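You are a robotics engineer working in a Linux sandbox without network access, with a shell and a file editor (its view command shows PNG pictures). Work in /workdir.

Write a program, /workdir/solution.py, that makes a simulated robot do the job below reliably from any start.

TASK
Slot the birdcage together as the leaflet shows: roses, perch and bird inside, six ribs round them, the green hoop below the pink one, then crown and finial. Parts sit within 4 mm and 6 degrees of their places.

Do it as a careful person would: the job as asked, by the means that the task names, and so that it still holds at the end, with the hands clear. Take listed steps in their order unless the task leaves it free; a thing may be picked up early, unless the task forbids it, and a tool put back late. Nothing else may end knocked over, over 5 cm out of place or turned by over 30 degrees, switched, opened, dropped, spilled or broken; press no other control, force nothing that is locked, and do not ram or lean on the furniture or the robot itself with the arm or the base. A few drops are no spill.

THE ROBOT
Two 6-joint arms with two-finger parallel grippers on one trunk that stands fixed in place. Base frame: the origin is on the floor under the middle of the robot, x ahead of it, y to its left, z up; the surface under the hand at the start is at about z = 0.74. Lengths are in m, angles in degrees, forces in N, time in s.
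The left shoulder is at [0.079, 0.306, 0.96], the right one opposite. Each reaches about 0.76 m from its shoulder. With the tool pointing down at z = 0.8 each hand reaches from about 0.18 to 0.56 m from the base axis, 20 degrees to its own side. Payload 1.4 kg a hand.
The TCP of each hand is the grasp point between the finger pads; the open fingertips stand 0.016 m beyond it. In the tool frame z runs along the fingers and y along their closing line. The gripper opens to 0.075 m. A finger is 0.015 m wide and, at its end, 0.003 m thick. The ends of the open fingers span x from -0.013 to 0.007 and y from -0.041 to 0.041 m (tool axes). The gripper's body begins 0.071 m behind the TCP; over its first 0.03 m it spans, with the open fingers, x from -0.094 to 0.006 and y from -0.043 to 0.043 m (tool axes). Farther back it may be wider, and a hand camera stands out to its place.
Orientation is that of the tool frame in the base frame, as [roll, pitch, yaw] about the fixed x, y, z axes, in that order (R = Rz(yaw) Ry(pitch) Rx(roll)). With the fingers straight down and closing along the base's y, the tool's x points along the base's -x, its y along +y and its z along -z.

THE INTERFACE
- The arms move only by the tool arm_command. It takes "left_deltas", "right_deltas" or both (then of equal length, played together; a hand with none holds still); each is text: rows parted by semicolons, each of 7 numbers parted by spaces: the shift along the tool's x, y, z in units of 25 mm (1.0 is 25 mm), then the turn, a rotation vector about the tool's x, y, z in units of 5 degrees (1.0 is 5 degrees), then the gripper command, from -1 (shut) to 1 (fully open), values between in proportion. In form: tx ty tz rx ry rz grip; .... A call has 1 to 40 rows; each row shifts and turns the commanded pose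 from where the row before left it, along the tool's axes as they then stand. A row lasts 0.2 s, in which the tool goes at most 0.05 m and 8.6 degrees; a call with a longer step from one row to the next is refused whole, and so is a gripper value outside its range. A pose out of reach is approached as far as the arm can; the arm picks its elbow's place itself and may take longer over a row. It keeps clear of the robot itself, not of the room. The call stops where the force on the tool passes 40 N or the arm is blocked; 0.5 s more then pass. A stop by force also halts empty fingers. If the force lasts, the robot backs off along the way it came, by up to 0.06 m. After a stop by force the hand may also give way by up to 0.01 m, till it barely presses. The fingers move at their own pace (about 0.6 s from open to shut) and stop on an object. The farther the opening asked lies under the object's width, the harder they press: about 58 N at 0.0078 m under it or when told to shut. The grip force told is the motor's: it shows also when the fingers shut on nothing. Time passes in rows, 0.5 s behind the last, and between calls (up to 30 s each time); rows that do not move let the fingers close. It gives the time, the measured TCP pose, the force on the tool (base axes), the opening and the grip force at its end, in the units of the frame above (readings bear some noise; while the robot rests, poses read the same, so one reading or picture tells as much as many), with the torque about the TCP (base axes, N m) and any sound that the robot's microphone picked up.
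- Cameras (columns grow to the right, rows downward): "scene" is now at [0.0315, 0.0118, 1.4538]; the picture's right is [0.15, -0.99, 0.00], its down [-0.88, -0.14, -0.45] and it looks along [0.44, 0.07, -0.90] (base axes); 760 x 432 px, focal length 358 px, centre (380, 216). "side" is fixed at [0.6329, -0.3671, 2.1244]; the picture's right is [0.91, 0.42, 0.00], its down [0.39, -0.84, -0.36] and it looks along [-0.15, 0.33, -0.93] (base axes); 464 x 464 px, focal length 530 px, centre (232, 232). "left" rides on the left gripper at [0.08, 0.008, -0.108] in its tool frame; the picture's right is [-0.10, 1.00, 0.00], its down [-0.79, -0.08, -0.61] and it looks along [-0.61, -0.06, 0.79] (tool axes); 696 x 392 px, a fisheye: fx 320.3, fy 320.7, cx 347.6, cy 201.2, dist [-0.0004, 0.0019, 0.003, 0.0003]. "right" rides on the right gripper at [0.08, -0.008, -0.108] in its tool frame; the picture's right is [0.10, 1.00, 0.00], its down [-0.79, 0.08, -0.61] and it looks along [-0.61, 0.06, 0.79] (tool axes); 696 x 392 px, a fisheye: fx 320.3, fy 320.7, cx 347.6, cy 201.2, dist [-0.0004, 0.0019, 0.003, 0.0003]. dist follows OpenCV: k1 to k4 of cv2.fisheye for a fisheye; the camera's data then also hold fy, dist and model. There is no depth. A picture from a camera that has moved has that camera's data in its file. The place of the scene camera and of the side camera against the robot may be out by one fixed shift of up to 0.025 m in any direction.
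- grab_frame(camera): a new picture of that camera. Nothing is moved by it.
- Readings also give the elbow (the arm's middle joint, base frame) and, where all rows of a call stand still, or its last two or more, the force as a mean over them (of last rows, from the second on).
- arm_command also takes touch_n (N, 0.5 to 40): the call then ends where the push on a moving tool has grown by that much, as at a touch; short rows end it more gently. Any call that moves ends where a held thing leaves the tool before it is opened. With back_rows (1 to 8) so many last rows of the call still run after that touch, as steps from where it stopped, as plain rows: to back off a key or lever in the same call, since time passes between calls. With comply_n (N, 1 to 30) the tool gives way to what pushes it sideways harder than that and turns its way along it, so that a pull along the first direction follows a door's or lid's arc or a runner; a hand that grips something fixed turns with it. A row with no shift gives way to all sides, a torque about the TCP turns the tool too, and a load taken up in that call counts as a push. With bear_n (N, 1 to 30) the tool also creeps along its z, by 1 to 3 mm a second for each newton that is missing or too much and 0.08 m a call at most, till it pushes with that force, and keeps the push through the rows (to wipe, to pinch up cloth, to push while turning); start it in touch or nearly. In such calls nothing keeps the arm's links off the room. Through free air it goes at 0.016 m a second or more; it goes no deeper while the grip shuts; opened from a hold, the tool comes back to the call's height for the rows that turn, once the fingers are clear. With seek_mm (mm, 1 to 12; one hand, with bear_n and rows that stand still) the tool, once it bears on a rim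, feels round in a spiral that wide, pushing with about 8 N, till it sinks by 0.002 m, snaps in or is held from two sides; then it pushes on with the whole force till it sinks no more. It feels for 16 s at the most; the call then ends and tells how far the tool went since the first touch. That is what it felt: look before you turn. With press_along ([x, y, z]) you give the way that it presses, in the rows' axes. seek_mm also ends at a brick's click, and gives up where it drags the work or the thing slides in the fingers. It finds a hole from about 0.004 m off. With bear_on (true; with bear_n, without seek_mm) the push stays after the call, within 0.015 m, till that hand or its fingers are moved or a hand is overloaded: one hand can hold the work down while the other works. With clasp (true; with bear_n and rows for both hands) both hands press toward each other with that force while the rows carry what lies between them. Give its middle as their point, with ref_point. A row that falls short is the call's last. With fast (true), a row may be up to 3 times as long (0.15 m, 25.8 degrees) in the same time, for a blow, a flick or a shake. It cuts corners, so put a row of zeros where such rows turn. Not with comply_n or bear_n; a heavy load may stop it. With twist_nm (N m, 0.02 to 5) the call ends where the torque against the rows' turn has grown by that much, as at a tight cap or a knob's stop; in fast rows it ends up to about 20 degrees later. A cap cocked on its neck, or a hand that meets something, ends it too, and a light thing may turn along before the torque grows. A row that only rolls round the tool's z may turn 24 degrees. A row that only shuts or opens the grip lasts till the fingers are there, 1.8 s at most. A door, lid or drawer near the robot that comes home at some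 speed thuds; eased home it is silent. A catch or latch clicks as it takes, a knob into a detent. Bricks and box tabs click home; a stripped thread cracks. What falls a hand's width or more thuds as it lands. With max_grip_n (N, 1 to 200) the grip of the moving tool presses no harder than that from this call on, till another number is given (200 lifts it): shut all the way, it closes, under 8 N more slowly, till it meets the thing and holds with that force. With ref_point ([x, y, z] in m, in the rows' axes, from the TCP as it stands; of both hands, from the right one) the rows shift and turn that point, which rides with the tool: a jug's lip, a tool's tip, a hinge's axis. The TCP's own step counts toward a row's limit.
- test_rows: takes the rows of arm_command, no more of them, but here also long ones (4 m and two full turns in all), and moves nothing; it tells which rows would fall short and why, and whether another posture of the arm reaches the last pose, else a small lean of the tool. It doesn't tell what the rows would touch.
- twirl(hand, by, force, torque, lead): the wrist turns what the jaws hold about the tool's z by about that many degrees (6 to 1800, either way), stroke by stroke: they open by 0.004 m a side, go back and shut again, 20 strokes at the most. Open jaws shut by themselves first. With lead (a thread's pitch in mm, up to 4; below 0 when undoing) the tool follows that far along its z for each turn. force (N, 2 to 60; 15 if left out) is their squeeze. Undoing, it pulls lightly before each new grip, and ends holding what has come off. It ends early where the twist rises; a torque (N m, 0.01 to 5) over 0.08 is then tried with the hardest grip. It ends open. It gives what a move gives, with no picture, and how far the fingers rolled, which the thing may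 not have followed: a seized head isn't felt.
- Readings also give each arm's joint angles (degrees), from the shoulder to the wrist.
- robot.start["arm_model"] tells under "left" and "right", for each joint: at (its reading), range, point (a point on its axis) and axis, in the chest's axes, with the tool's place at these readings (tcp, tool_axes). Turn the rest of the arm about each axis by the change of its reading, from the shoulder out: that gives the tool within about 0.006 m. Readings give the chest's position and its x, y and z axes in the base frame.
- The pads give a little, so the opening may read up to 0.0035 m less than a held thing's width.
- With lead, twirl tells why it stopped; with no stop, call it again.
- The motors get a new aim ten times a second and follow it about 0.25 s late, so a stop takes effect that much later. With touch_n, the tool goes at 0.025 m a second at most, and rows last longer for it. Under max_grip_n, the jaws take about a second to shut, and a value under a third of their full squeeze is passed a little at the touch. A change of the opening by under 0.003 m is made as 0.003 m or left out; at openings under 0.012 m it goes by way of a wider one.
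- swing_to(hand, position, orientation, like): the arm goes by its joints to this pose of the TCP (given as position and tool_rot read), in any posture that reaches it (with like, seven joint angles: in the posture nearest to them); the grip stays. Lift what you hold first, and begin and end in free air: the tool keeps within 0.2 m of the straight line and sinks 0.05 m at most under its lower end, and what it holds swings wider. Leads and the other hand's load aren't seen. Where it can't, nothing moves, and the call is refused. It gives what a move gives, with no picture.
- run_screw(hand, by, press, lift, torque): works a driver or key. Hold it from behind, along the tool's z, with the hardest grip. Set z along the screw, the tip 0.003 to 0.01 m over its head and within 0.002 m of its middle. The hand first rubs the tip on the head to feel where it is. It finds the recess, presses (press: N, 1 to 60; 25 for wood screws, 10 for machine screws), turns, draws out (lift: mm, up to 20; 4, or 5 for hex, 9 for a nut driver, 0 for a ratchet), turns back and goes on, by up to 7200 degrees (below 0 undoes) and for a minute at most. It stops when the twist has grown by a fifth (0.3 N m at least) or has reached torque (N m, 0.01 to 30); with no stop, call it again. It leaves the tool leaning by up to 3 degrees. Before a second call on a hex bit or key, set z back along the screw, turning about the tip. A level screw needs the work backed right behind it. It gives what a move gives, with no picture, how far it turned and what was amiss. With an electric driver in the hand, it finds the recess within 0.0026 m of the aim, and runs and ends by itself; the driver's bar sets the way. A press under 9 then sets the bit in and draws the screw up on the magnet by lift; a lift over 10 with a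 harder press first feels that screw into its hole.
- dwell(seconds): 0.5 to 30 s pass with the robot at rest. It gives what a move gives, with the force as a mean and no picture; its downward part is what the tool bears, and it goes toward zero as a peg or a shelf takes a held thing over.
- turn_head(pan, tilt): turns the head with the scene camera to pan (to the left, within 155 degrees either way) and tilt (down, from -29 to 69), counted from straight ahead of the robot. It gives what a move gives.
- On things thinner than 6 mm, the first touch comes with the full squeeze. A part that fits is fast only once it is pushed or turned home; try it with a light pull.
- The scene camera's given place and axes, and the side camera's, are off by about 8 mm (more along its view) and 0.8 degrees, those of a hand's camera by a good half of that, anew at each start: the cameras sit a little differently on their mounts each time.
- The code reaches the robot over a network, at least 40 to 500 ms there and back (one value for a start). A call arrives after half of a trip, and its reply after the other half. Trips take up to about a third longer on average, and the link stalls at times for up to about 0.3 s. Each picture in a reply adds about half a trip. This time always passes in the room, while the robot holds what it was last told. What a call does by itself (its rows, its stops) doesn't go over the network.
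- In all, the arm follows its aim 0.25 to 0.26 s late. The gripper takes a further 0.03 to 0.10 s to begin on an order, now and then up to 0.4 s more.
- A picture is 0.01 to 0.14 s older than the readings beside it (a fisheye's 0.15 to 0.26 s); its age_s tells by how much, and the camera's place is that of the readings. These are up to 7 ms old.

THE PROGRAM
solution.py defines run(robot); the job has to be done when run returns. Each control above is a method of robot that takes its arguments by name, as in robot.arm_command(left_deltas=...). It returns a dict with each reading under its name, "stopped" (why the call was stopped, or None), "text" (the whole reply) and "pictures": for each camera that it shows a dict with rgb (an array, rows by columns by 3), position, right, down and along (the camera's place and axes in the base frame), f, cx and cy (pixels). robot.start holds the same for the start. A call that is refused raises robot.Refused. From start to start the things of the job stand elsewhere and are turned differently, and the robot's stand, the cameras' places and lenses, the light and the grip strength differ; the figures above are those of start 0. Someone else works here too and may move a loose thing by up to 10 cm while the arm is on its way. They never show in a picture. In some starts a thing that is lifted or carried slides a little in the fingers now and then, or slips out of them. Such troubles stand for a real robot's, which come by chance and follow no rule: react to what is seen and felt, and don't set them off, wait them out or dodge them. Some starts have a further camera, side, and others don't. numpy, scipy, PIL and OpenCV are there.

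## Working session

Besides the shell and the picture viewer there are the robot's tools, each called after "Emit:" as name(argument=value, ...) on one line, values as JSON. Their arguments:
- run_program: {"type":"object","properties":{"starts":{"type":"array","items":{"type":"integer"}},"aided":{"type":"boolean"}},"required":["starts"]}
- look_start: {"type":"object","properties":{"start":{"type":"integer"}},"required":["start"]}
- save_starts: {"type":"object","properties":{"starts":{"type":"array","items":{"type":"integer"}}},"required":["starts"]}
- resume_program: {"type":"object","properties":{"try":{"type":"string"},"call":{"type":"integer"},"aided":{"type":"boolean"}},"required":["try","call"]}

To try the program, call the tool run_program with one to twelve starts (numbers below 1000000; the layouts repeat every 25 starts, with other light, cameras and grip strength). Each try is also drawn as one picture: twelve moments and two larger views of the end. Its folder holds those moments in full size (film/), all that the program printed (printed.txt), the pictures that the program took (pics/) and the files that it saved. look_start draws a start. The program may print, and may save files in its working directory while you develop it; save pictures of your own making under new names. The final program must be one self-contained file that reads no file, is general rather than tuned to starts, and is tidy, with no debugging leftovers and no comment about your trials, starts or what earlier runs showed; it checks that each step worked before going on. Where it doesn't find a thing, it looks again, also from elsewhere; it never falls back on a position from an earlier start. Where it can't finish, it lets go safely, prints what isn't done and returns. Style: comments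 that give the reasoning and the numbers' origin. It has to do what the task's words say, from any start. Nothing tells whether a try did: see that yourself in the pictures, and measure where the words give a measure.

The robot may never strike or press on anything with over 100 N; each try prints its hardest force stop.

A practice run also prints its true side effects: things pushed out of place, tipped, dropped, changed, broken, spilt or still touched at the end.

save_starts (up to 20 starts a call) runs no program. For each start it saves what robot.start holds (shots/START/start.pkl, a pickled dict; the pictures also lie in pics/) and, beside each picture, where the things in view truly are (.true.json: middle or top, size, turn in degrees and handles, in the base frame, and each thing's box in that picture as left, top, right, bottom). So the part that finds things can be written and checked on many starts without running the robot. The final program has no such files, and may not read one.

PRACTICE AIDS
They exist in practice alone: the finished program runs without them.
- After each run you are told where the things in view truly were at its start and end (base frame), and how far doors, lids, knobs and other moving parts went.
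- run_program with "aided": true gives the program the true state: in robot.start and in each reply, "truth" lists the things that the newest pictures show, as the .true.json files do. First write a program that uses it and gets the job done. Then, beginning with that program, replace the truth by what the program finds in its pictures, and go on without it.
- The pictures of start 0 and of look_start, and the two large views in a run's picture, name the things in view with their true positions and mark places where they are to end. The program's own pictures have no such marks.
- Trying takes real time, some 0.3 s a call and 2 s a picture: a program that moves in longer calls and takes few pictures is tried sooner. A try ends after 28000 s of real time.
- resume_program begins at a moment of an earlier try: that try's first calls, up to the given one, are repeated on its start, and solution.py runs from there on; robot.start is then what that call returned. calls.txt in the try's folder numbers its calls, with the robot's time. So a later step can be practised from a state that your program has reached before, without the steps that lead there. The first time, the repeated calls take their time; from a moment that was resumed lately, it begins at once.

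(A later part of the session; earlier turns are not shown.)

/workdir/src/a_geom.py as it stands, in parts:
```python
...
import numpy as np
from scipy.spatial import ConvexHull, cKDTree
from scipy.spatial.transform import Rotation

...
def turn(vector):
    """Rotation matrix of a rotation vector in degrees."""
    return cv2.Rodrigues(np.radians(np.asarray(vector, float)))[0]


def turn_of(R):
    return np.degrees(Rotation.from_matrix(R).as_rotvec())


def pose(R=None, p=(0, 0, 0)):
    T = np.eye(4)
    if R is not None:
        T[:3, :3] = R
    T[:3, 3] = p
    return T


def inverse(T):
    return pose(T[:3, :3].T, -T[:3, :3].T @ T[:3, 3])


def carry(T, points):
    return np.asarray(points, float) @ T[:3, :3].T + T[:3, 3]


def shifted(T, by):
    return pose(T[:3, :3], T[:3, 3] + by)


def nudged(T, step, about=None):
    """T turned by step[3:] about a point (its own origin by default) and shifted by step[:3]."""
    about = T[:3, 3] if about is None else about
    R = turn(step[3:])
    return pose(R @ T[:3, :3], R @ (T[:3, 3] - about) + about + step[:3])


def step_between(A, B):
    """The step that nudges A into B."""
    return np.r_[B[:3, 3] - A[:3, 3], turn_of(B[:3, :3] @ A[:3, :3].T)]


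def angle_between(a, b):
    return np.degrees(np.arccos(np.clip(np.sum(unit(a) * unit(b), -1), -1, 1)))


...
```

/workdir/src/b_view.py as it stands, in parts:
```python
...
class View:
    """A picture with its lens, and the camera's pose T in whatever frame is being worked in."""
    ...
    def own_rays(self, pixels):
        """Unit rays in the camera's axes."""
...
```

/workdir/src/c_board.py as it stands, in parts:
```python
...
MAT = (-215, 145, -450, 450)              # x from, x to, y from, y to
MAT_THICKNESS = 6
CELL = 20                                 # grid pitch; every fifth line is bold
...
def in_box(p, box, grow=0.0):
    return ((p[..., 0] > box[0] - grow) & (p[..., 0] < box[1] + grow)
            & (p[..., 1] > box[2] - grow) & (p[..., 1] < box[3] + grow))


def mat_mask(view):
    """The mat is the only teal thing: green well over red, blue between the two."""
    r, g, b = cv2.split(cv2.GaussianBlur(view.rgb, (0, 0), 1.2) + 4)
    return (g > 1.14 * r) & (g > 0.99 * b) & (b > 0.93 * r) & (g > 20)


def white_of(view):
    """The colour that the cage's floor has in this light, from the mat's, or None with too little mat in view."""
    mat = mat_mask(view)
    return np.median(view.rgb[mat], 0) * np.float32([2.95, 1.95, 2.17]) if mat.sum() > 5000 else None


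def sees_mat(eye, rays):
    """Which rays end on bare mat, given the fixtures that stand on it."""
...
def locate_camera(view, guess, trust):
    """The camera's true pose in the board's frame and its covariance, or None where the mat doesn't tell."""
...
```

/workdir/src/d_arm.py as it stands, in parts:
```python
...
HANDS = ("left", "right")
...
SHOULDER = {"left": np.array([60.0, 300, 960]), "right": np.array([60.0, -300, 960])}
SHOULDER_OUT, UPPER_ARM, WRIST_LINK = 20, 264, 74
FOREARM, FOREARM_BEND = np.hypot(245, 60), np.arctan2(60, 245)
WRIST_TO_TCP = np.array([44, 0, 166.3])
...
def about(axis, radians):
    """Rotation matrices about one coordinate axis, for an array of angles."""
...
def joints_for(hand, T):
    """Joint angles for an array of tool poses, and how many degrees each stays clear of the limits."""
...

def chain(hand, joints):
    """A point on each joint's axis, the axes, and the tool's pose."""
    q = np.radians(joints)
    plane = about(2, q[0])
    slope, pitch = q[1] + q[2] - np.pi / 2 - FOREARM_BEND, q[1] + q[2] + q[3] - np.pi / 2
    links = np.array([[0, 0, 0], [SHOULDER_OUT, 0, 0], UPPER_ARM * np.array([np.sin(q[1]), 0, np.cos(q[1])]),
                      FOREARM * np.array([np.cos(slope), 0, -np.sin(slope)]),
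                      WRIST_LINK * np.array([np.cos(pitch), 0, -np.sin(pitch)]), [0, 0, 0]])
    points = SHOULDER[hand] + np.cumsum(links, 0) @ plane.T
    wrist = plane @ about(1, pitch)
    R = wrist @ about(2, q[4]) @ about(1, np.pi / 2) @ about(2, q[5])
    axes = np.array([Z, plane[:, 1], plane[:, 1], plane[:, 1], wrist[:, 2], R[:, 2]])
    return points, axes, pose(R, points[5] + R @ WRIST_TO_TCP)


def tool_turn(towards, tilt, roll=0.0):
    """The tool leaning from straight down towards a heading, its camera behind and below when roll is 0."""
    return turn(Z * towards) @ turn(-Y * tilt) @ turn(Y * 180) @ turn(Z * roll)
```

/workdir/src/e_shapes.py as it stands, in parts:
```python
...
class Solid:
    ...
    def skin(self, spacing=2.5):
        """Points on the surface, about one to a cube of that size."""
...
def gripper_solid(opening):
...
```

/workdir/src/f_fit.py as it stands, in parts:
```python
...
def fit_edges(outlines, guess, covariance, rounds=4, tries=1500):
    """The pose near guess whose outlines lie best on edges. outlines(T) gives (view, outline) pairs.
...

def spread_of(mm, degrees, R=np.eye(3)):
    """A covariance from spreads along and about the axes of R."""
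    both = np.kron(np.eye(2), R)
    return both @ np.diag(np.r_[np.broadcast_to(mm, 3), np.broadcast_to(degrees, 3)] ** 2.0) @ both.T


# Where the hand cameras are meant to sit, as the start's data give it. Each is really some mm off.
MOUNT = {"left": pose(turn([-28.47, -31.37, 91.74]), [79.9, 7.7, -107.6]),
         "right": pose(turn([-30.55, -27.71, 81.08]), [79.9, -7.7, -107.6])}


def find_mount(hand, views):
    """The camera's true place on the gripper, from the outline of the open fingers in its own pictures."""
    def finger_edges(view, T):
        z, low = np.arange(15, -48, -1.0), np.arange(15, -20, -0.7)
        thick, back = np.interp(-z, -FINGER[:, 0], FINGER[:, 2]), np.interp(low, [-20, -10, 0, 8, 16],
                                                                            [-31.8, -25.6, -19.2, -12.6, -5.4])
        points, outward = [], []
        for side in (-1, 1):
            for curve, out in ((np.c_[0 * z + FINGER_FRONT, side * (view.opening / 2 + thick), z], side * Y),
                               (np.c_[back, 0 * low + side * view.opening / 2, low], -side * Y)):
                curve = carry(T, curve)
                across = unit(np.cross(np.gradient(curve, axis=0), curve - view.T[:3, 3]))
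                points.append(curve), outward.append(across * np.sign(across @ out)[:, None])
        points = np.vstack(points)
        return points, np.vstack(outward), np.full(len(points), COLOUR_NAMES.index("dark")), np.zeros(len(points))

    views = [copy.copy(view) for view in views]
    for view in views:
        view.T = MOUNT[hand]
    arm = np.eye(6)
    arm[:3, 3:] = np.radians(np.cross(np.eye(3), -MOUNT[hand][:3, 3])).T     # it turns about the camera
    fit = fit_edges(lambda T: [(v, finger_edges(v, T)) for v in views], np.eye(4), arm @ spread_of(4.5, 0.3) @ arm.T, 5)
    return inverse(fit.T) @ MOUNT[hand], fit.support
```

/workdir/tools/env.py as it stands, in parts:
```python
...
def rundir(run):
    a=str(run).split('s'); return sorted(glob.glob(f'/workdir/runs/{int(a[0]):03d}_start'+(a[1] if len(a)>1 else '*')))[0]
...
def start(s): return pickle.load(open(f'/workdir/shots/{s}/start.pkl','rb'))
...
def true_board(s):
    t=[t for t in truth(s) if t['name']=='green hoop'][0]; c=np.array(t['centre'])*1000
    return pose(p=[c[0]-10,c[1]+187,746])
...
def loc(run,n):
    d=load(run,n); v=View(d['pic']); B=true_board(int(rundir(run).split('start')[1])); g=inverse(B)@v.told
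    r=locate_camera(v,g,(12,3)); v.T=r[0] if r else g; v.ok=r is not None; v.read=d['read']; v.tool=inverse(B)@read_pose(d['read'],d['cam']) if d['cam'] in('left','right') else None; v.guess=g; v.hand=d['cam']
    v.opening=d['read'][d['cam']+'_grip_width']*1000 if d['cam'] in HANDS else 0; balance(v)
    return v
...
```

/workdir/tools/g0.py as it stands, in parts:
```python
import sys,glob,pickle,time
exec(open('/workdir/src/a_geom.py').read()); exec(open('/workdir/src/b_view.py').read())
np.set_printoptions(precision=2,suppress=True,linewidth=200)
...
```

View /workdir/v/a.png

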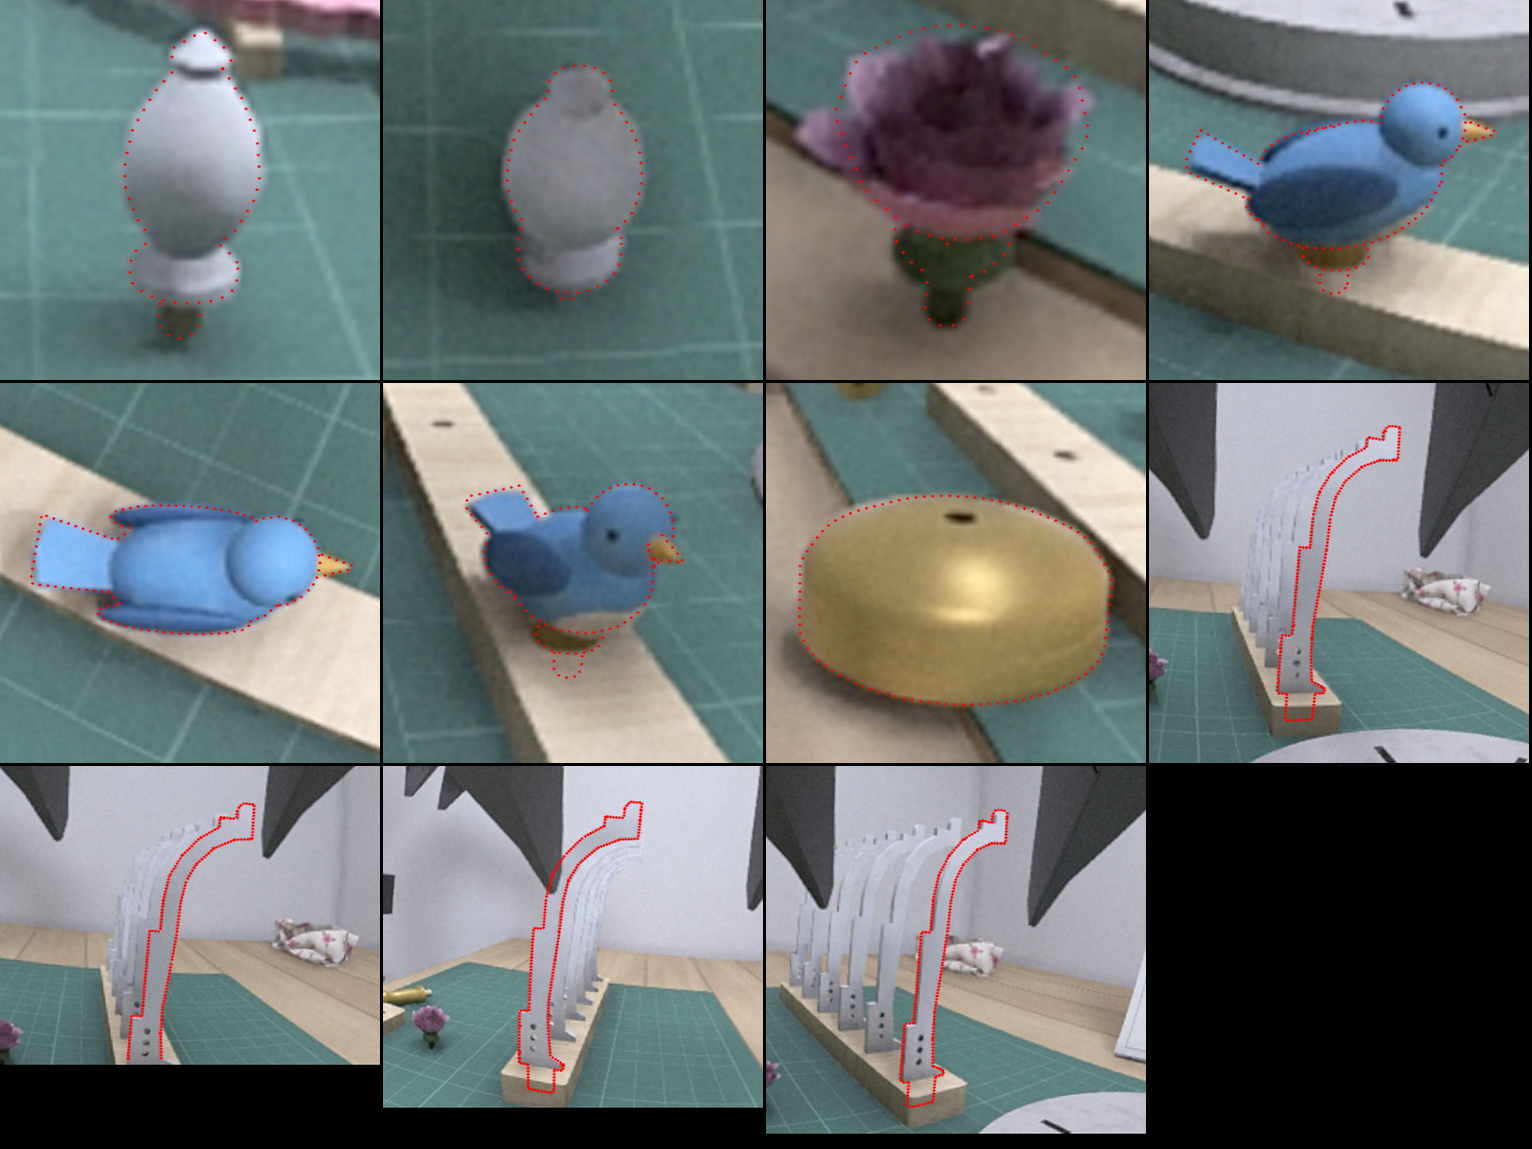

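```bash
cd /workdir && python - <<'EOF'
p='/workdir/src/d_arm.py'; s=open(p).read()
a=s.index('def chain('); b=s.index('def tool_turn')
s=s[:a]+'''def chain(hand, joints):
    """For an array of postures: a point on each joint's axis, the axes, and the tool's pose."""
    q = np.moveaxis(np.radians(joints), -1, 0)
    slope, pitch = q[1] + q[2] - np.pi / 2 - FOREARM_BEND, q[1] + q[2] + q[3] - np.pi / 2
    plane = about(2, q[0])
    falls = np.stack([0 * slope, 0 * slope, q[1] - np.pi / 2, slope, pitch, pitch], -1)
    links = about(1, falls)[..., 0] * np.array([0, SHOULDER_OUT, UPPER_ARM, FOREARM, WRIST_LINK, 0])[:, None]
    points = SHOULDER[hand] + np.cumsum(links, -2) @ np.swapaxes(plane, -1, -2)
    wrist = plane @ about(1, pitch)
    T = np.zeros(np.shape(pitch) + (4, 4))
    T[..., :3, :3] = wrist @ about(2, q[4]) @ about(1, np.pi / 2) @ about(2, q[5])
    T[..., :3, 3], T[..., 3, 3] = points[..., 5, :] + T[..., :3, :3] @ WRIST_TO_TCP, 1
    axes = np.stack([plane[..., 2], plane[..., 1], plane[..., 1], plane[..., 1], wrist[..., 2], T[..., :3, 2]], -2)
    return points, axes, T


'''+s[b:]
s+='''

class ArmError:
    """Learns, from located pictures, how far the true tool pose lies from the one that the motors tell.

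    A Gaussian process in the base frame: joint offsets, sag under gravity and a shift of the whole board explain
    most of it; a part that is smooth in the posture and a part that fades with travel take the rest."""

    def __init__(self, hand):
        self.hand, self.sights, self.travel, self.last_joints, self.solved = hand, [], 0.0, None, None

    def moved_to(self, read):
        joints = joints_for(self.hand, read)[0]
        if self.last_joints is not None:
            self.travel += np.abs(joints - self.last_joints).max()
        self.last_joints = joints

    def _terms(self, read):
        joints = joints_for(self.hand, read)[0]
        points, axes, T = chain(self.hand, joints)
        J = np.c_[np.radians(np.cross(axes, T[:3, 3] - points)), axes].T
        masses = np.array([points[2], points[3], carry(T, [-44, 0, -100])])
        carried = np.array([[0, 0, 0], [1.5, 1, 1], [0, 1, 1], [0, 0, 1], [0, 0, 1], [0, 0, 0.3]])
        load = (np.einsum("jmk,jk->jm", np.cross(masses - points[:, None], -Z), axes) * carried).sum(1)
        whole = np.eye(6)
        whole[:3, 3:] = np.radians(np.cross(np.eye(3), T[:3, 3] - SHOULDER[self.hand])).T
        linear = np.c_[2.0 * J, J * load / [1, 1000, 500, 150, 150, 40], whole * [10, 10, 4, 0.7, 0.7, 1],
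                       np.kron(np.eye(2), T[:3, :3]) * [0.7, 0.7, 0.7, 0.3, 0.3, 0.3]]
        travel = self.travel + (0 if self.last_joints is None else np.abs(joints - self.last_joints).max())
        return joints, travel, linear, np.c_[J * [0.5, 0.5, 0.7, 1, 1, 1], np.diag([2.5, 2.5, 2.5, 0.2, 0.2, 0.2])]

    @staticmethod
    def _kernel(a, b):
        apart = np.sum(((a[0][:, None] - b[0]) / 35) ** 2, -1)
        near = 0.2 ** 2 * np.exp(-0.5 * apart) + 0.15 ** 2 * np.exp(-np.abs(a[1][:, None] - b[1]) / 60)
        return (np.concatenate(a[2]) @ np.concatenate(b[2]).T
                + np.kron(near, np.ones((6, 6))) * (np.concatenate(a[3]) @ np.concatenate(b[3]).T))

    def learn(self, read, true, covariance):
        self.sights = self.sights[-39:] + [(*self._terms(read), step_between(read, true), covariance)]
        known = [np.array(column) for column in zip(*self.sights)]
        gain = np.linalg.inv(self._kernel(known, known) + block_diag(*known[5]))
        self.solved = known, gain, gain @ known[4].ravel()

    def true_pose(self, read):
        """The likeliest true pose for a reading, and its covariance."""
        here = [np.array([term]) for term in self._terms(read)]
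        if self.solved is None:
            return read, self._kernel(here, here)
        known, gain, weights = self.solved
        link = self._kernel(here, known)
        return nudged(read, link @ weights), self._kernel(here, here) - link @ gain @ link.T

    def reading_for(self, true):
        read = true
        for _ in range(3):
            read = nudged(read, step_between(self.true_pose(read)[0], true))
        return read
'''
open(p,'w').write(s)
p='/workdir/src/a_geom.py'; s=open(p).read()
s=s.replace("from scipy.spatial import","from scipy.linalg import block_diag\nfrom scipy.spatial import")
s=s.replace('''def angle_between''','''def spread_of(mm, degrees, R=np.eye(3)):
    """The covariance of a step, from its spreads along and about the axes of R."""
    both = np.kron(np.eye(2), R)
    return both @ np.diag(np.r_[np.broadcast_to(mm, 3), np.broadcast_to(degrees, 3)] ** 2.0) @ both.T


def spread_at(covariance, offset):
    """The same uncertainty, told for steps about a point that lies offset away."""
    lever = np.eye(6)
    lever[:3, 3:] = np.radians(np.cross(np.eye(3), offset)).T
    return lever @ covariance @ lever.T


def spread_turned(covariance, R):
    both = np.kron(np.eye(2), R)
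    return both @ covariance @ both.T


def angle_between''')
open(p,'w').write(s)
p='/workdir/src/f_fit.py'; s=open(p).read()
a=s.index('def spread_of'); b=s.index('# Where the hand cameras')
s=s[:a]+s[b:]
a=s.index('    arm = np.eye(6)'); b=s.index('    return inverse(fit.T) @ MOUNT')
s=s[:a]+'''    fit = fit_edges(lambda T: [(v, finger_edges(v, T)) for v in views], np.eye(4),
                    spread_at(spread_of(4.5, 0.3), -MOUNT[hand][:3, 3]), 5)
'''+s[b:]
open(p,'w').write(s)
EOF
cat > tools/t13.py <<'EOF'
exec(open('/workdir/tools/env.py').read())
_,mounts=pickle.load(open('v/fing.pkl','rb'))
for run,N,s in(('6',18,9),('7s4',27,4),('7s29',27,29)):
  B=true_board(s); E={h:ArmError(h) for h in HANDS}
  for n in range(1,N+1):
    if load(run,n)['cam']=='scene': continue
    v=loc(run,n); h=v.hand; M=nudged(MOUNT[h],mounts[s,h]); read=B@v.tool; E[h].moved_to(read)
    if not v.ok: continue
    true=B@v.T@inverse(M); t=time.time(); P,C=E[h].true_pose(read); e=step_between(P,true)
    print(run,n,h,e,np.sqrt(np.diag(C)),'chi %.1f'%np.sqrt(e@np.linalg.solve(C+spread_of(.2,.05),e)/6))
    E[h].learn(read,true,spread_of(.2,.05))
EOF
python tools/t13.py
```

```text
6 2 right [-1.01  2.54  1.31  0.64  0.75  1.28] [18.35 19.91 19.42  2.37  3.74  3.03] chi 0.3
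6 3 right [ 2.1  -0.91  0.19 -0.47 -0.1   0.06] [3.35 2.2  2.19 0.37 0.41 0.25] chi 0.6
6 4 right [ 0.39 -0.28 -0.23 -0.23 -0.01  0.07] [2.22 1.67 2.66 0.36 0.42 0.28] chi 0.3
6 5 right [ 0.71 -2.67 -0.71 -0.12  0.17 -0.24] [1.64 1.52 1.42 0.3  0.32 0.25] chi 0.9
6 6 right [-0.58  0.38 -0.05 -0.06 -0.1   0.29] [1.89 1.52 1.8  0.33 0.41 0.29] chi 0.5
6 7 right [ 0.63 -1.52 -0.01 -0.02  0.06 -0.17] [1.28 1.09 1.38 0.23 0.26 0.19] chi 0.7
6 8 right [ 0.67 -1.21 -0.55  0.07  0.04 -0.1 ] [1.17 0.96 1.37 0.2  0.28 0.21] chi 0.8
6 10 right [-1.75  1.58  0.55 -0.02 -0.02  0.29] [1.49 1.39 1.7  0.24 0.34 0.24] chi 0.9
6 11 right [-0.51 -1.19 -1.09  0.2  -0.03  0.02] [0.95 1.02 1.2  0.19 0.21 0.19] chi 1.3
6 12 right [-0.91  0.41  0.5  -0.1  -0.09  0.03] [0.84 0.88 0.99 0.15 0.17 0.15] chi 0.8
6 13 right [ 0.16 -2.24 -0.06 -0.05  0.2  -0.29] [0.91 0.93 1.04 0.16 0.2  0.17] chi 1.2
6 14 right [ 1.97 -0.07 -3.12  0.37  0.09  0.14] [0.97 1.05 1.19 0.18 0.23 0.19] chi 2.1
6 15 right [-4.11 -0.87 -0.91  0.02 -0.1   0.16] [1.16 1.3  1.54 0.24 0.27 0.24] chi 2.2
6 16 right [ 0.81  1.46  1.33 -0.05 -0.27 -0.02] [2.32 1.45 1.25 0.3  0.41 0.3 ] chi 0.8
6 17 right [-1.23  0.47  0.33  0.15 -0.16 -0.11] [1.94 1.31 1.52 0.29 0.42 0.29] chi 0.7
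6 18 right [ 1.68 -0.49 -0.18 -0.01 -0.29 -0.17] [1.87 0.99 0.79 0.23 0.33 0.24] chi 0.6
7s4 1 right [-3.12  0.98  2.09  0.1  -0.65  1.19] [20.12 16.85 17.14  2.15  3.74  3.03] chi 0.3
7s4 2 right [ 1.1   0.21  0.44  0.2   0.01 -0.04] [2.94 1.69 4.51 0.71 0.7  0.5 ] chi 0.4
7s4 4 right [ 0.9  -1.27 -1.2  -0.66 -0.01 -0.1 ] [2.48 3.54 2.63 0.6  0.46 0.31] chi 0.6
7s4 5 right [ 1.58 -0.01 -0.39 -0.06 -0.26 -0.  ] [2.36 1.87 2.75 0.44 0.51 0.35] chi 0.4
7s4 6 right [ 1.12 -2.68 -0.01  0.07  0.08 -0.08] [2.04 1.62 1.53 0.41 0.48 0.31] chi 0.9
7s4 7 right [ 0.68  0.85 -0.77  0.03 -0.31 -0.03] [1.26 1.22 1.23 0.25 0.26 0.22] chi 1.0
7s4 8 right [ 0.17 -1.79 -0.37 -0.03  0.14 -0.09] [1.84 1.48 2.26 0.27 0.43 0.27] chi 0.6
7s4 9 right [-0.49  0.88 -0.83 -0.03  0.06  0.12] [0.61 0.54 0.73 0.1  0.15 0.11] chi 0.9
7s4 10 right [ 1.81 -2.25  0.02 -0.03 -0.04 -0.25] [1.76 1.69 2.56 0.3  0.46 0.28] chi 0.7
7s4 11 right [-1.13  0.23 -0.8  -0.04  0.2   0.19] [1.37 1.3  1.74 0.26 0.3  0.25] chi 0.4
7s4 12 left [-0.14  0.61  0.67 -0.72 -1.34  0.09] [19.93 18.55 15.87  2.44  3.62  3.03] chi 0.3
7s4 13 left [-0.6  -1.11 -0.65  0.21  0.02 -0.27] [1.88 2.28 1.81 0.37 0.42 0.29] chi 0.6
7s4 14 right [ 0.57 -2.44  1.93 -0.06 -0.   -0.22] [1.26 1.01 1.23 0.22 0.3  0.21] chi 1.7
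7s4 15 right [ 0.02  3.06  0.15 -0.35 -0.24 -0.27] [1.28 1.02 1.41 0.22 0.32 0.21] chi 2.2
7s4 16 right [ 0.29 -2.42  0.27  0.29  0.17  0.16] [0.2  0.2  0.2  0.05 0.05 0.05] chi 4.2
7s4 17 left [ 0.36  1.14 -0.19  0.02 -0.34  0.01] [2.26 2.35 1.56 0.44 0.46 0.32] chi 0.4
7s4 19 right [-1.36 -2.35  2.46 -0.15  0.22 -0.13] [0.93 0.71 0.85 0.15 0.22 0.15] chi 2.9
7s4 20 right [-0.08 -1.34 -0.81  0.15  0.11 -0.03] [1.37 1.38 1.47 0.25 0.29 0.25] chi 0.8
7s4 21 right [-0.04 -0.39 -0.31 -0.07  0.09 -0.07] [0.23 0.24 0.24 0.05 0.06 0.05] chi 0.9
7s4 22 right [-0.08  0.13 -0.19  0.    0.02 -0.01] [0.16 0.17 0.17 0.04 0.04 0.04] chi 0.4
7s4 23 right [ 0.05  0.25  0.27 -0.07 -0.08 -0.05] [0.14 0.14 0.14 0.03 0.03 0.03] chi 1.0
7s4 24 left [-2.62 -0.8  -3.28  0.45  0.33 -0.4 ] [3.38 2.79 4.22 0.59 0.64 0.44] chi 0.7
7s4 25 left [ 0.61  0.69 -0.19  0.01  0.01  0.12] [0.2  0.2  0.21 0.05 0.05 0.05] chi 1.5
7s4 26 left [-0.11 -0.03  0.28 -0.04 -0.06  0.06] [0.18 0.18 0.19 0.04 0.04 0.04] chi 0.8
7s4 27 left [ 0.   -0.08  0.06  0.03  0.03  0.04] [0.15 0.16 0.17 0.03 0.04 0.04] chi 0.4
7s29 1 right [-3.37  0.61  2.38  0.11 -0.77  0.94] [20.13 16.83 17.09  2.15  3.74  3.03] chi 0.3
7s29 2 right [ 1.19  0.38  0.52  0.22 -0.05  0.08] [2.95 1.7  4.53 0.72 0.7  0.51] chi 0.4
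7s29 3 right [ 0.26 -1.77  0.15 -0.4  -0.08 -0.06] [2.11 2.75 1.82 0.46 0.43 0.27] chi 0.5
7s29 4 right [ 0.26 -0.21 -1.77 -0.17  0.12  0.01] [1.4  1.38 1.53 0.33 0.29 0.23] chi 0.6
7s29 5 right [ 1.6   0.72  0.2   0.11 -0.23 -0.06] [2.33 1.84 2.56 0.43 0.5  0.35] chi 0.3
7s29 6 right [ 0.81 -1.62 -0.38  0.17  0.04 -0.02] [1.93 1.49 1.44 0.35 0.42 0.3 ] chi 0.8
7s29 7 right [ 1.06  0.41 -0.65 -0.15 -0.2  -0.11] [1.25 1.18 1.21 0.25 0.26 0.21] chi 0.8
7s29 8 right [ 0.46 -1.9  -0.57 -0.04  0.12 -0.22] [1.78 1.44 2.15 0.26 0.41 0.26] chi 0.6
7s29 9 right [-0.57  0.62 -0.31  0.1   0.13  0.26] [0.62 0.55 0.75 0.1  0.15 0.11] chi 1.0
7s29 10 right [ 1.32 -1.95  0.2  -0.04 -0.07 -0.23] [1.76 1.69 2.53 0.3  0.45 0.28] chi 0.5
7s29 11 right [-1.55  0.24 -0.87  0.04  0.16  0.32] [1.36 1.29 1.73 0.25 0.29 0.25] chi 0.7
7s29 12 left [ 0.19  0.55  1.35 -1.16 -1.73 -0.27] [19.97 18.54 15.86  2.44  3.62  3.03] chi 0.5
7s29 13 left [ 0.15 -0.59 -0.6   0.41 -0.29 -0.23] [1.89 2.3  1.77 0.38 0.42 0.3 ] chi 0.8
7s29 14 right [ 0.24 -2.34  1.69 -0.15  0.03 -0.16] [1.25 0.99 1.22 0.21 0.29 0.21] chi 1.7
7s29 16 right [-1.38  4.28  2.88 -0.93 -0.07 -0.52] [1.28 1.02 1.41 0.23 0.32 0.21] chi 4.4
7s29 17 left [0.22 1.05 0.09 0.02 0.17 0.05] [2.26 2.33 1.55 0.44 0.45 0.32] chi 0.3
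7s29 19 right [ 1.3  -3.4   0.48  0.26  0.15 -0.02] [0.93 0.71 0.85 0.15 0.22 0.15] chi 3.1
7s29 20 right [-0.45 -1.61  0.01  0.02  0.15 -0.02] [1.37 1.37 1.46 0.25 0.29 0.25] chi 0.7
7s29 21 right [-0.47  0.43 -0.59 -0.02  0.03  0.04] [0.21 0.22 0.22 0.05 0.05 0.05] chi 1.2
7s29 22 right [-0.02 -0.01 -0.26 -0.02  0.04  0.02] [0.15 0.15 0.16 0.04 0.04 0.04] chi 0.5
7s29 23 right [-0.    0.04 -0.06 -0.   -0.    0.01] [0.13 0.13 0.13 0.03 0.03 0.03] chi 0.2
7s29 24 left [-2.91 -0.96 -4.15  0.42  0.27 -0.43] [3.37 2.79 4.31 0.59 0.64 0.44] chi 0.7
7s29 25 left [-0.02 -0.08 -0.19  0.04 -0.06 -0.03] [0.22 0.22 0.22 0.05 0.05 0.05] chi 0.5
7s29 26 left [-0.11  0.26 -0.39 -0.01  0.06 -0.06] [0.16 0.16 0.16 0.04 0.04 0.04] chi 0.9
7s29 27 left [-0.    0.15 -0.34 -0.    0.04  0.06] [0.13 0.13 0.14 0.03 0.03 0.03] chi 0.8
```

```bash
cd /workdir && cat >> src/c_board.py <<'EOF'


def find_board(views):
    """The board's rough pose in the base frame: the one that best explains which pixels are teal."""
    looks = []
    for view in views:
        v, u = np.mgrid[4:view.height:9, 4:view.width:9].reshape(2, -1)
        rays = view.own_rays(np.c_[u, v]) @ view.told[:3, :3].T
        use = (rays[:, 2] < -0.3) & (view.rgb[v, u].max(1) > 45)
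        looks.append((view.told[:3, 3], rays[use], mat_mask(view)[v, u][use]))

    def placed(x, y, yaw):
        return pose(turn(Z * yaw), [x, y, TABLE_HEIGHT + MAT_THICKNESS])

    def cost(place):
        back, total = inverse(placed(*place)), 0
        for eye, rays, teal in looks:
            bare = sees_mat(carry(back, eye), rays @ back[:3, :3].T)
            total += np.sum(teal & ~bare) + 0.3 * np.sum(bare & ~teal)      # arms and parts hide some mat
        return total

    best = min(itertools.product(range(350, 651, 60), range(-240, 241, 60), (-15, 0, 15)), key=cost)
    for step in (30, 30, 15, 15, 8, 4):
        best = min((best + np.array(d) * [step, step, step / 6] for d in itertools.product((0, -1, 1), repeat=3)), key=cost)
    return placed(*best)
EOF
sed -i 's/^MAT_THICKNESS = 6$/MAT_THICKNESS, TABLE_HEIGHT = 6, 740/' src/c_board.py
cat > src/g_room.py <<'EOF'
# ----------------------------------------------------------------------------------------------
# Clearance. An arm is a set of balls; what stands around is a cloud of surface points.
# ----------------------------------------------------------------------------------------------

@functools.lru_cache(256)
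def gripper_balls(opening):
    """Centres in the tool's frame and radii, for the fingers, the body, the camera and its stalk."""
    balls, z = [], 14.8
    while z > -62:
        back, thick = (np.interp(-z, -FINGER[:, 0], FINGER[:, k]) for k in (1, 2))
        r = thick / 2
        count = int((FINGER_FRONT - back - thick) / max(4, 1.4 * r)) + 2
        balls += [(x, side * (opening / 2 + r), z, r)
                  for x in np.linspace(FINGER_FRONT - r, back + r, count) for side in (-1, 1)]
        z -= max(3.5, 1.3 * r)
    balls += [(x, y, -75, 16) for x in (-8, -30, -52, -76) for y in (-35, -12, 12, 35)]
    balls += [(-44, 0, z, 32) for z in (-105, -130, -155, -180)]
    balls += [(x, 0, -120, 10) for x in (0, 15, 30, 45, 60)] + [(82, y, -110, 22) for y in (-6, 6)]
    balls = np.array(balls)
    return balls[:, :3], balls[:, 3]


def place_all(poses, points):
    return points @ np.swapaxes(poses[:, :3, :3], 1, 2) + poses[:, None, :3, 3]


def arm_balls(hand, board, poses, opening):
    """The whole arm's balls in the board's frame, for an array of tool poses."""
    points, axes, _ = chain(hand, joints_for(hand, board @ poses)[0])
    shoulder, elbow, wrist, fork = points[:, 1], points[:, 2], points[:, 3], points[:, 4]
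    links = np.stack([shoulder + s * (elbow - shoulder) for s in (0.4, 0.7, 1)]
                     + [elbow + s * (wrist - elbow) for s in (0.2, 0.4, 0.6, 0.8, 1)] + [fork + 42 * axes[:, 4]], 1)
    centres, radii = gripper_balls(round(opening))
    return (np.concatenate([place_all(poses, centres), carry(inverse(board), links)], 1),
            np.r_[radii, 48, 48, 52, 48, 45, 45, 42, 42, 38])


BASE_PLATE_FRONT, BASE_PLATE_Z = 135, (790, 930)          # base frame, with the margin that the robot keeps
LEAFLET_FRONT = MAT[1] + 45                               # the leaflet stands behind the mat


def ground_under(points):
    return np.where(in_box(points, MAT, 3), 0.0, -MAT_THICKNESS)


class Room:
    """What a hand has to keep clear of: things as (solid, pose) pairs, and perhaps the other arm's balls."""

    def __init__(self, board, things, other_arm=None):
        self.board, self.other_arm = board, other_arm
        self.tree = cKDTree(np.vstack([carry(T, solid.skin()) for solid, T in things]))

    def gaps(self, centres, radii, ground=True):
        """The least gap for each row of balls; gaps over 30 mm aren't told apart."""
        gap = np.full(centres.shape[:2], 30.0)
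        for those in (radii < 12, radii >= 12):
            if those.any():
                far = 30 + radii[those].max()
                gap[:, those] = np.minimum(self.tree.query(centres[:, those], distance_upper_bound=far)[0], far) - radii[those]
        if ground:
            gap = np.minimum(gap, centres[..., 2] - ground_under(centres) - radii)
        gap = np.minimum(gap, np.maximum(LEAFLET_FRONT - centres[..., 0], centres[..., 2] - 350) - radii)
        x, _, z = np.moveaxis(carry(self.board, centres), -1, 0)
        plate = np.hypot(np.maximum(x - BASE_PLATE_FRONT, 0), np.abs(z - np.clip(z, *BASE_PLATE_Z)))
        gap = np.minimum(np.minimum(gap, plate - radii).min(1), 30)
        if self.other_arm is not None:
            others, sizes = self.other_arm
            apart = (cdist(centres.reshape(-1, 3), others) - sizes).min(1).reshape(centres.shape[:2])
            gap = np.minimum(gap, (apart - radii).min(1))
        return gap

    def clearance(self, hand, poses, opening, load=None):
        """For each tool pose the least gap round the arm and its load (a solid and its pose in the tool)."""
        gap = self.gaps(*arm_balls(hand, self.board, poses, opening))
        if load is not None:
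            points = carry(load[1], load[0].skin(5.0))
            gap = np.minimum(gap, self.gaps(place_all(poses, points), np.zeros(len(points))))
        return gap


def straight(A, B, step=10.0):
    """Poses on the straight way from A to B, without A."""
    change = step_between(A, B)
    count = int(max(np.linalg.norm(change[:3]) / step, np.linalg.norm(change[3:]) / 3)) + 1
    return np.array([nudged(A, change * k / count) for k in range(1, count + 1)])


def by_joints(hand, board, A, B):
    """Poses on the way that turns each joint evenly from A to B, without A."""
    a, b = joints_for(hand, board @ np.array([A, B]))[0]
    count = int(np.abs(b - a).max() / 2) + 1
    return np.concatenate([inverse(board) @ chain(hand, a + np.arange(1, count)[:, None] / count * (b - a))[2], [B]])


def find_way(room, hand, A, B, opening, load=None):
    """A way from A to B that stays in reach and 20 mm clear of everything (less near its ends), or None."""
    ends = room.clearance(hand, np.array([A, B]), opening, load)
    least_room = min(3.0, *joints_for(hand, room.board @ np.array([A, B]))[1]) - 1

    def fine(way):
        if joints_for(hand, room.board @ way)[1].min() < least_room:
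            return False
        away = [np.linalg.norm(way[:, :3, 3] - end[:3, 3], axis=1) for end in (A, B)]
        need = np.minimum(20, np.minimum(*(gap - 1.5 + 0.25 * np.maximum(d - 25, 0) for gap, d in zip(ends, away))))
        return all((room.clearance(hand, way[k::4], opening, load) >= need[k::4]).all() for k in range(min(4, len(way))))

    def exits(T):
        return [T] + [shifted(T, Z * up - T[:3, 2] * back)
                      for up, back in ((40, 0), (15, 40), (90, 0), (60, 60), (150, 0), (130, 70), (220, 30))]

    def length(stops):
        return np.abs(np.diff(joints_for(hand, room.board @ np.array(stops))[0], axis=0)).max(1).sum()

    starts = [T for T in exits(A) if T is A or fine(straight(A, T))]
    goals = [T for T in exits(B) if T is B or fine(straight(B, T))]
    routes = sorted(([a, b] for a in starts for b in goals), key=lambda r: length([A, *r, B]))
    dice, joints = np.random.default_rng(2), joints_for(hand, room.board @ np.array([A, B]))[0]
    detours = []
    for _ in range(150):
        middle = joints.mean(0) + dice.normal(0, [25, 20, 20, 20, 25, 25]) - [0, 15, 0, 0, 0, 0]
        middle = inverse(room.board) @ chain(hand, np.clip(middle, JOINT_LOW + 20, JOINT_HIGH - 10))[2]
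        detours.append([starts[dice.integers(len(starts))], middle, goals[dice.integers(len(goals))]])
    for route in itertools.chain(routes, sorted(detours, key=lambda r: length([A, *r, B]))):
        way = np.concatenate([by_joints(hand, room.board, a, b) for a, b in zip(route, route[1:])])
        if fine(way):
            return np.concatenate([straight(A, route[0]), way, straight(route[-1], B)])
    return None
EOF
sed -i 's/^from scipy.spatial.transform import Rotation/from scipy.spatial.distance import cdist\nfrom scipy.spatial.transform import Rotation/' src/a_geom.py
cat > src/h_rig.py <<'EOF'
# ----------------------------------------------------------------------------------------------
# The robot, seen from the board: true poses go in and come out, rows and readings stay in here.
# ----------------------------------------------------------------------------------------------

class Trouble(Exception):
    """A step did not work out; the caller looks again and tries anew."""


class Rig:
    def __init__(self, robot):
        self.robot, self.reply = robot, robot.start
        first = {name: View(picture) for name, picture in robot.start["pictures"].items()}
        self.board = find_board([first[name] for name in ("scene", *HANDS)])
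        self.error = {hand: ArmError(hand) for hand in HANDS}
        self.aim = {hand: self.reading(hand) for hand in HANDS}     # where the rows last sent the tool
        self.asked = dict.fromkeys(HANDS, WIDEST)                   # the opening that the rows ask for
        self.mount, self.finger_views = dict(MOUNT), {hand: [] for hand in HANDS}
        self.white = dict.fromkeys(first, np.float32([180, 180, 180]))
        for hand in HANDS:
            self.error[hand].moved_to(self.reading(hand))
        self.first_views = [self._worked_out(hand, first[hand]) for hand in HANDS]

    def reading(self, hand):
        R = Rotation.from_euler("xyz", self.reply[hand + "_tool_rot"], degrees=True).as_matrix()
        return pose(R, np.array(self.reply[hand + "_position"]) * 1000)

    def opening(self, hand):
        return self.reply[hand + "_grip_width"] * 1000

    def tool(self, hand):
        return inverse(self.board) @ self.error[hand].true_pose(self.reading(hand))[0]

    def balls(self, hand):
        centres, radii = arm_balls(hand, self.board, self.tool(hand)[None], self.opening(hand))
        return centres[0], radii

    def look(self, hand):
        return self._worked_out(hand, View(self.robot.grab_frame(camera=hand)["pictures"][hand]))

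    def _worked_out(self, hand, view):
        """Balances a hand's picture, finds where it was taken from, and learns the arm's error from that."""
        white = white_of(view)
        self.white[hand] = self.white[hand] if white is None else white
        view.balanced, view.opening = view.rgb / self.white[hand], self.opening(hand)
        if len(self.finger_views[hand]) < 4 and view.opening > 30:
            self.finger_views[hand].append(view)
            self.mount[hand] = find_mount(hand, self.finger_views[hand])[0]
        read, mount, back = self.reading(hand), self.mount[hand], inverse(self.board)
        true, covariance = self.error[hand].true_pose(read)
        view.T, spreads = back @ true @ mount, np.sqrt(np.diag(covariance))
        located = locate_camera(view, view.T, (2 * spreads[:3].max() + 1, min(2 * spreads[3:].max() + 0.3, 3)))
        if located is not None:
            found = self.board @ located[0] @ inverse(mount)
            noise = spread_turned(spread_at(located[1], (located[0] @ inverse(mount) - located[0])[:3, 3]),
                                  self.board[:3, :3]) + spread_of(0.15, 0.04)
            self.error[hand].learn(read, found, noise)
            view.T = back @ self.error[hand].true_pose(read)[0] @ mount
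        view.located, view.tool = located is not None, view.T @ inverse(mount)
        view.screens = [(gripper_solid(round(view.opening)), view.tool)]
        return view

    def send(self, hand, aims, pace=40.0, wait=0, **options):
        """Plays rows through these poses, which are readings. pace is in mm a row. Returns why it stopped, or None."""
        def size(A, B):
            change = step_between(A, B)
            return max(np.linalg.norm(change[:3]) / pace, np.linalg.norm(change[3:]) / min(8.0, pace / 3))

        stops = [self.aim[hand]]
        for aim, after in zip(aims, [*aims[1:], None]):
            if after is None or size(stops[-1], after) > 1:
                change, count = step_between(stops[-1], aim), int(size(stops[-1], aim)) + 1
                stops += [nudged(stops[-1], change * k / count) for k in range(1, count + 1)]
        stops += [stops[-1]] * wait
        grip = np.clip(2 * self.asked[hand] / WIDEST - 1, -1, 1)
        for first in range(0, len(stops) - 1, 40):
            part = stops[first:first + 41]
            steps = [inverse(A) @ B for A, B in zip(part, part[1:])]
            rows = ["%.4f " * 6 % (*S[:3, 3] / 25, *turn_of(S[:3, :3]) / 5) + "%.3f" % grip for S in steps]
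            self.reply = self.robot.arm_command(**{hand + "_deltas": "; ".join(rows)}, **options)
            for aim in part[1:-1]:
                self.error[hand].moved_to(aim)
            self.error[hand].moved_to(self.reading(hand))
            self.aim[hand] = part[-1]
            if self.reply["stopped"] or "bear_n" in options or np.abs(step_between(part[-1], self.reading(hand))).max() > 6:
                self.aim[hand] = self.reading(hand)
            if self.reply["stopped"]:
                return self.reply["stopped"]
        return None

    def follow(self, hand, way, **options):
        return self.send(hand, [self.error[hand].reading_for(self.board @ T) for T in way], **options)

    def settle(self, hand, goal, within=0.7, tries=4):
        """Friction leaves the tool short of its aim: moves the aim on by what is missing. Returns what is left."""
        for attempt in range(tries + 1):
            miss = step_between(self.board @ self.tool(hand), self.board @ goal)
            if attempt == tries or (np.linalg.norm(miss[:3]) < within and np.linalg.norm(miss[3:]) < 1.5 * within):
                return np.linalg.norm(miss[:3])
            self.send(hand, [nudged(self.aim[hand], miss)])

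    def set_jaws(self, hand, opening, **options):
        self.asked[hand] = opening
        return self.send(hand, [], wait=1, **options)
EOF
cat > dev.py <<'EOF'
"""Development harness: loads src, records every call."""
import glob,pickle,time,sys,os,traceback
os.environ['OMP_NUM_THREADS']='1'; os.environ['OPENBLAS_NUM_THREADS']='1'
for _f in sorted(glob.glob('/workdir/src/*.py')): exec(compile(open(_f).read(),_f,'exec'))
cv2.setNumThreads(1)
np.set_printoptions(precision=2,suppress=True,linewidth=200)
_log=open('log.txt','a'); _t0=time.time()
def log(*a):
    print('%5.0f'%(time.time()-_t0),*[('%.2f'%x if isinstance(x,(float,np.floating)) else x) for x in a],file=_log,flush=True)
class Recorder:
    def __init__(s,robot): s._r=robot; s.start=robot.start; s.Refused=robot.Refused; s.calls=0; s.shots=0; s.last=robot.start; s.truth=robot.start.get('truth'); s.f=open('calls.pkl','ab')
    def __getattr__(s,name):
        def call(**k):
            r=getattr(s._r,name)(**k); s.calls+=1
            if r.get('truth'): s.truth=r['truth']
            pickle.dump((name,k,{a:b for a,b in r.items() if a!='pictures'}),s.f); s.f.flush()
            if name=='grab_frame':
                s.shots+=1; s.pic=r['pictures'][k['camera']]
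            elif name!='test_rows':
                s.last=r; h='left' if 'left_deltas' in k else 'right'
                o={a:b for a,b in k.items() if not a.endswith('deltas')}
                log('  #%d'%s.calls,name[:3],h[0],k.get(h+'_deltas','').count(';')+1,o or '','F',np.array(r[h+'_wrist_force']).round(0),'w %.1f/%.0fN'%(r[h+'_grip_width']*1000,r[h+'_grip_force']),r['stopped'] or '')
            return r
        return call
_look=Rig.look
def look(self,hand):
    before=self.tool(hand); v=_look(self,hand); r=self.robot; v.n=r.shots
    pickle.dump(dict(pic=r.pic,cam=hand,read={k:x for k,x in r.last.items() if k!='pictures'},T=v.T,tool=v.tool,located=v.located,white=self.white[hand],opening=v.opening,board=self.board,truth=r.truth,call=r.calls),open('shot%03d.pkl'%r.shots,'wb'))
    log('  #%d'%r.calls,'shot',r.shots,hand[0],'surprise',step_between(before,v.tool) if v.located else 'NOT LOCATED'); return v
Rig.look=look
EOF
cat >> tools/env.py <<'EOF'
def shot(run,n):
    d=load(run,n); v=View(d['pic']); v.T=d['T']; v.tool=d['tool']; v.located=d['located']; v.balanced=v.rgb/d['white']; v.opening=d['opening']; v.hand=d['cam']; v.d=d; v.n=n
    v.screens=[(gripper_solid(round(v.opening)),v.tool)] if v.tool is not None else []
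    return v
def calls(run):
    f=open(rundir(run)+'/calls.pkl','rb'); out=[]
    while True:
        try: out.append(pickle.load(f))
        except EOFError: return out
EOF
cat > tools/t14.py <<'EOF'
exec(open('/workdir/tools/env.py').read())
class R: pass
for s in range(25):
    r=R(); r.start=start(s); t=time.time(); rig=Rig(r); B=true_board(s)
    print(s,step_between(B,rig.board),[ (v.located, (B@v.T-v.told)[:3,3].round(0)) for v in rig.first_views],round(time.time()-t,1))
room=Room(rig.board,[(FIXTURES,np.eye(4))]+[(SOLIDS['rib'],pose(turn(Z*180),[-14.3,145+46*k,20])) for k in range(6)],rig.balls('right'))
t=time.time(); w=find_way(room,'left',rig.tool('left'),pose(tool_turn(-30,40),[-30,10,60]),30); print(None if w is None else w[::4,:3,3],time.time()-t,len(gripper_balls(30)[1]))
EOF
python tools/t14.py
```

```text
0 [ 1.   9.   0.   0.   0.  -2.5] [(True, array([-10.,  -1.,   1.])), (True, array([-8., -7., -2.]))] 2.6
1 [-4.    5.    0.    0.    0.    0.67] [(True, array([4., 0., 7.])), (True, array([-2.,  7., -2.]))] 2.6
2 [ -6. -10.   0.   0.   0.  -3.] [(True, array([ 3.,  2., 10.])), (True, array([-5., -4.,  3.]))] 2.2
3 [ 6.   13.    0.    0.    0.   -4.33] [(True, array([-9.,  5.,  2.])), (True, array([2., 0., 3.]))] 2.4
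4 [2. 0. 0. 0. 0. 0.] [(True, array([-7., -2.,  0.])), (True, array([-5., -2., -1.]))] 2.3
5 [-3.    8.    0.    0.    0.    3.17] [(True, array([12., -2., -6.])), (True, array([-2.,  8., -5.]))] 2.9
6 [16. 15.  0.  0.  0.  0.] [(True, array([  9., -11.,   9.])), (True, array([ 7., -9.,  7.]))] 2.5
7 [ 5.   -2.    0.    0.    0.   -0.67] [(True, array([-1.,  5.,  3.])), (True, array([ 2.,  2., -3.]))] 2.7
8 [ 4.    5.    0.    0.    0.   -0.67] [(True, array([-9.,  1., -0.])), (True, array([ 3.,  3., -3.]))] 3.2
9 [-2.    1.    0.    0.    0.   -0.67] [(True, array([-6., 12.,  1.])), (True, array([11., -0., -2.]))] 2.0
10 [ 0.   -3.    0.    0.    0.   -0.67] [(True, array([ 12.,  20., -20.])), (True, array([-3.,  1., -5.]))] 2.0
11 [ 5.   -5.    0.    0.    0.    0.67] [(True, array([ 1.,  7., -3.])), (True, array([-0., -8., -4.]))] 2.3
12 [9.   6.   0.   0.   0.   0.67] [(True, array([ 3., -0.,  6.])), (True, array([3., 8., 8.]))] 2.3
13 [11.   -1.    0.    0.    0.   -0.67] [(True, array([ 3., -6.,  1.])), (True, array([-9., -3.,  3.]))] 2.6
14 [-2.    2.    0.    0.    0.    1.33] [(True, array([ 5.,  8., -0.])), (True, array([-4., 13., -4.]))] 2.7
15 [10.  9.  0.  0.  0.  0.] [(True, array([-7.,  7.,  3.])), (True, array([ 8.,  1., -2.]))] 2.5
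16 [-2.   -4.    0.    0.    0.    0.67] [(True, array([-3.,  1., -4.])), (True, array([-5.,  0.,  1.]))] 2.6
17 [-15.    0.    0.    0.    0.    2.5] [(True, array([  8.,  -1., -13.])), (True, array([ 1.,  9., -4.]))] 2.7
18 [ 0.   15.    0.    0.    0.    1.33] [(True, array([ 0., -1.,  1.])), (True, array([ 1., -5.,  4.]))] 2.5
19 [10.   22.    0.    0.    0.   -1.17] [(True, array([ 2., -8.,  2.])), (True, array([-4.,  7., -5.]))] 2.5
20 [5. 1. 0. 0. 0. 0.] [(True, array([11.,  3., -2.])), (True, array([ 3., -5., 10.]))] 2.6
21 [-3.   30.    0.    0.    0.    1.17] [(True, array([ -5.,   7., -13.])), (True, array([ 7., -2.,  2.]))] 2.3
22 [13.   -1.    0.    0.    0.    0.67] [(True, array([ 1.,  3., -4.])), (True, array([-7.,  4.,  4.]))] 2.1
23 [ 9.   13.    0.    0.    0.    1.33] [(True, array([-2.,  4.,  4.])), (True, array([10.,  1.,  1.]))] 2.4
24 [ 2.  13.   0.   0.   0.   2.5] [(True, array([-2.,  9., -1.])), (True, array([1., 2., 4.]))] 2.7
[[-255.91  522.7   264.81]
 [-207.01  504.24  254.08]
 [-159.97  474.44  243.11]
 [-117.17  433.58  231.96]
 [ -80.93  382.42  220.73]
 [ -53.41  322.19  209.47]
 [ -36.52  254.56  198.29]
 [ -31.86  181.57  187.26]
 [ -40.59  105.61  176.46]
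 [ -63.4    29.28  165.96]
 [ -52.27   22.86  130.64]
 [ -41.13   16.43   95.32]
 [ -30.     10.     60.  ]] 0.6146705150604248 179
```

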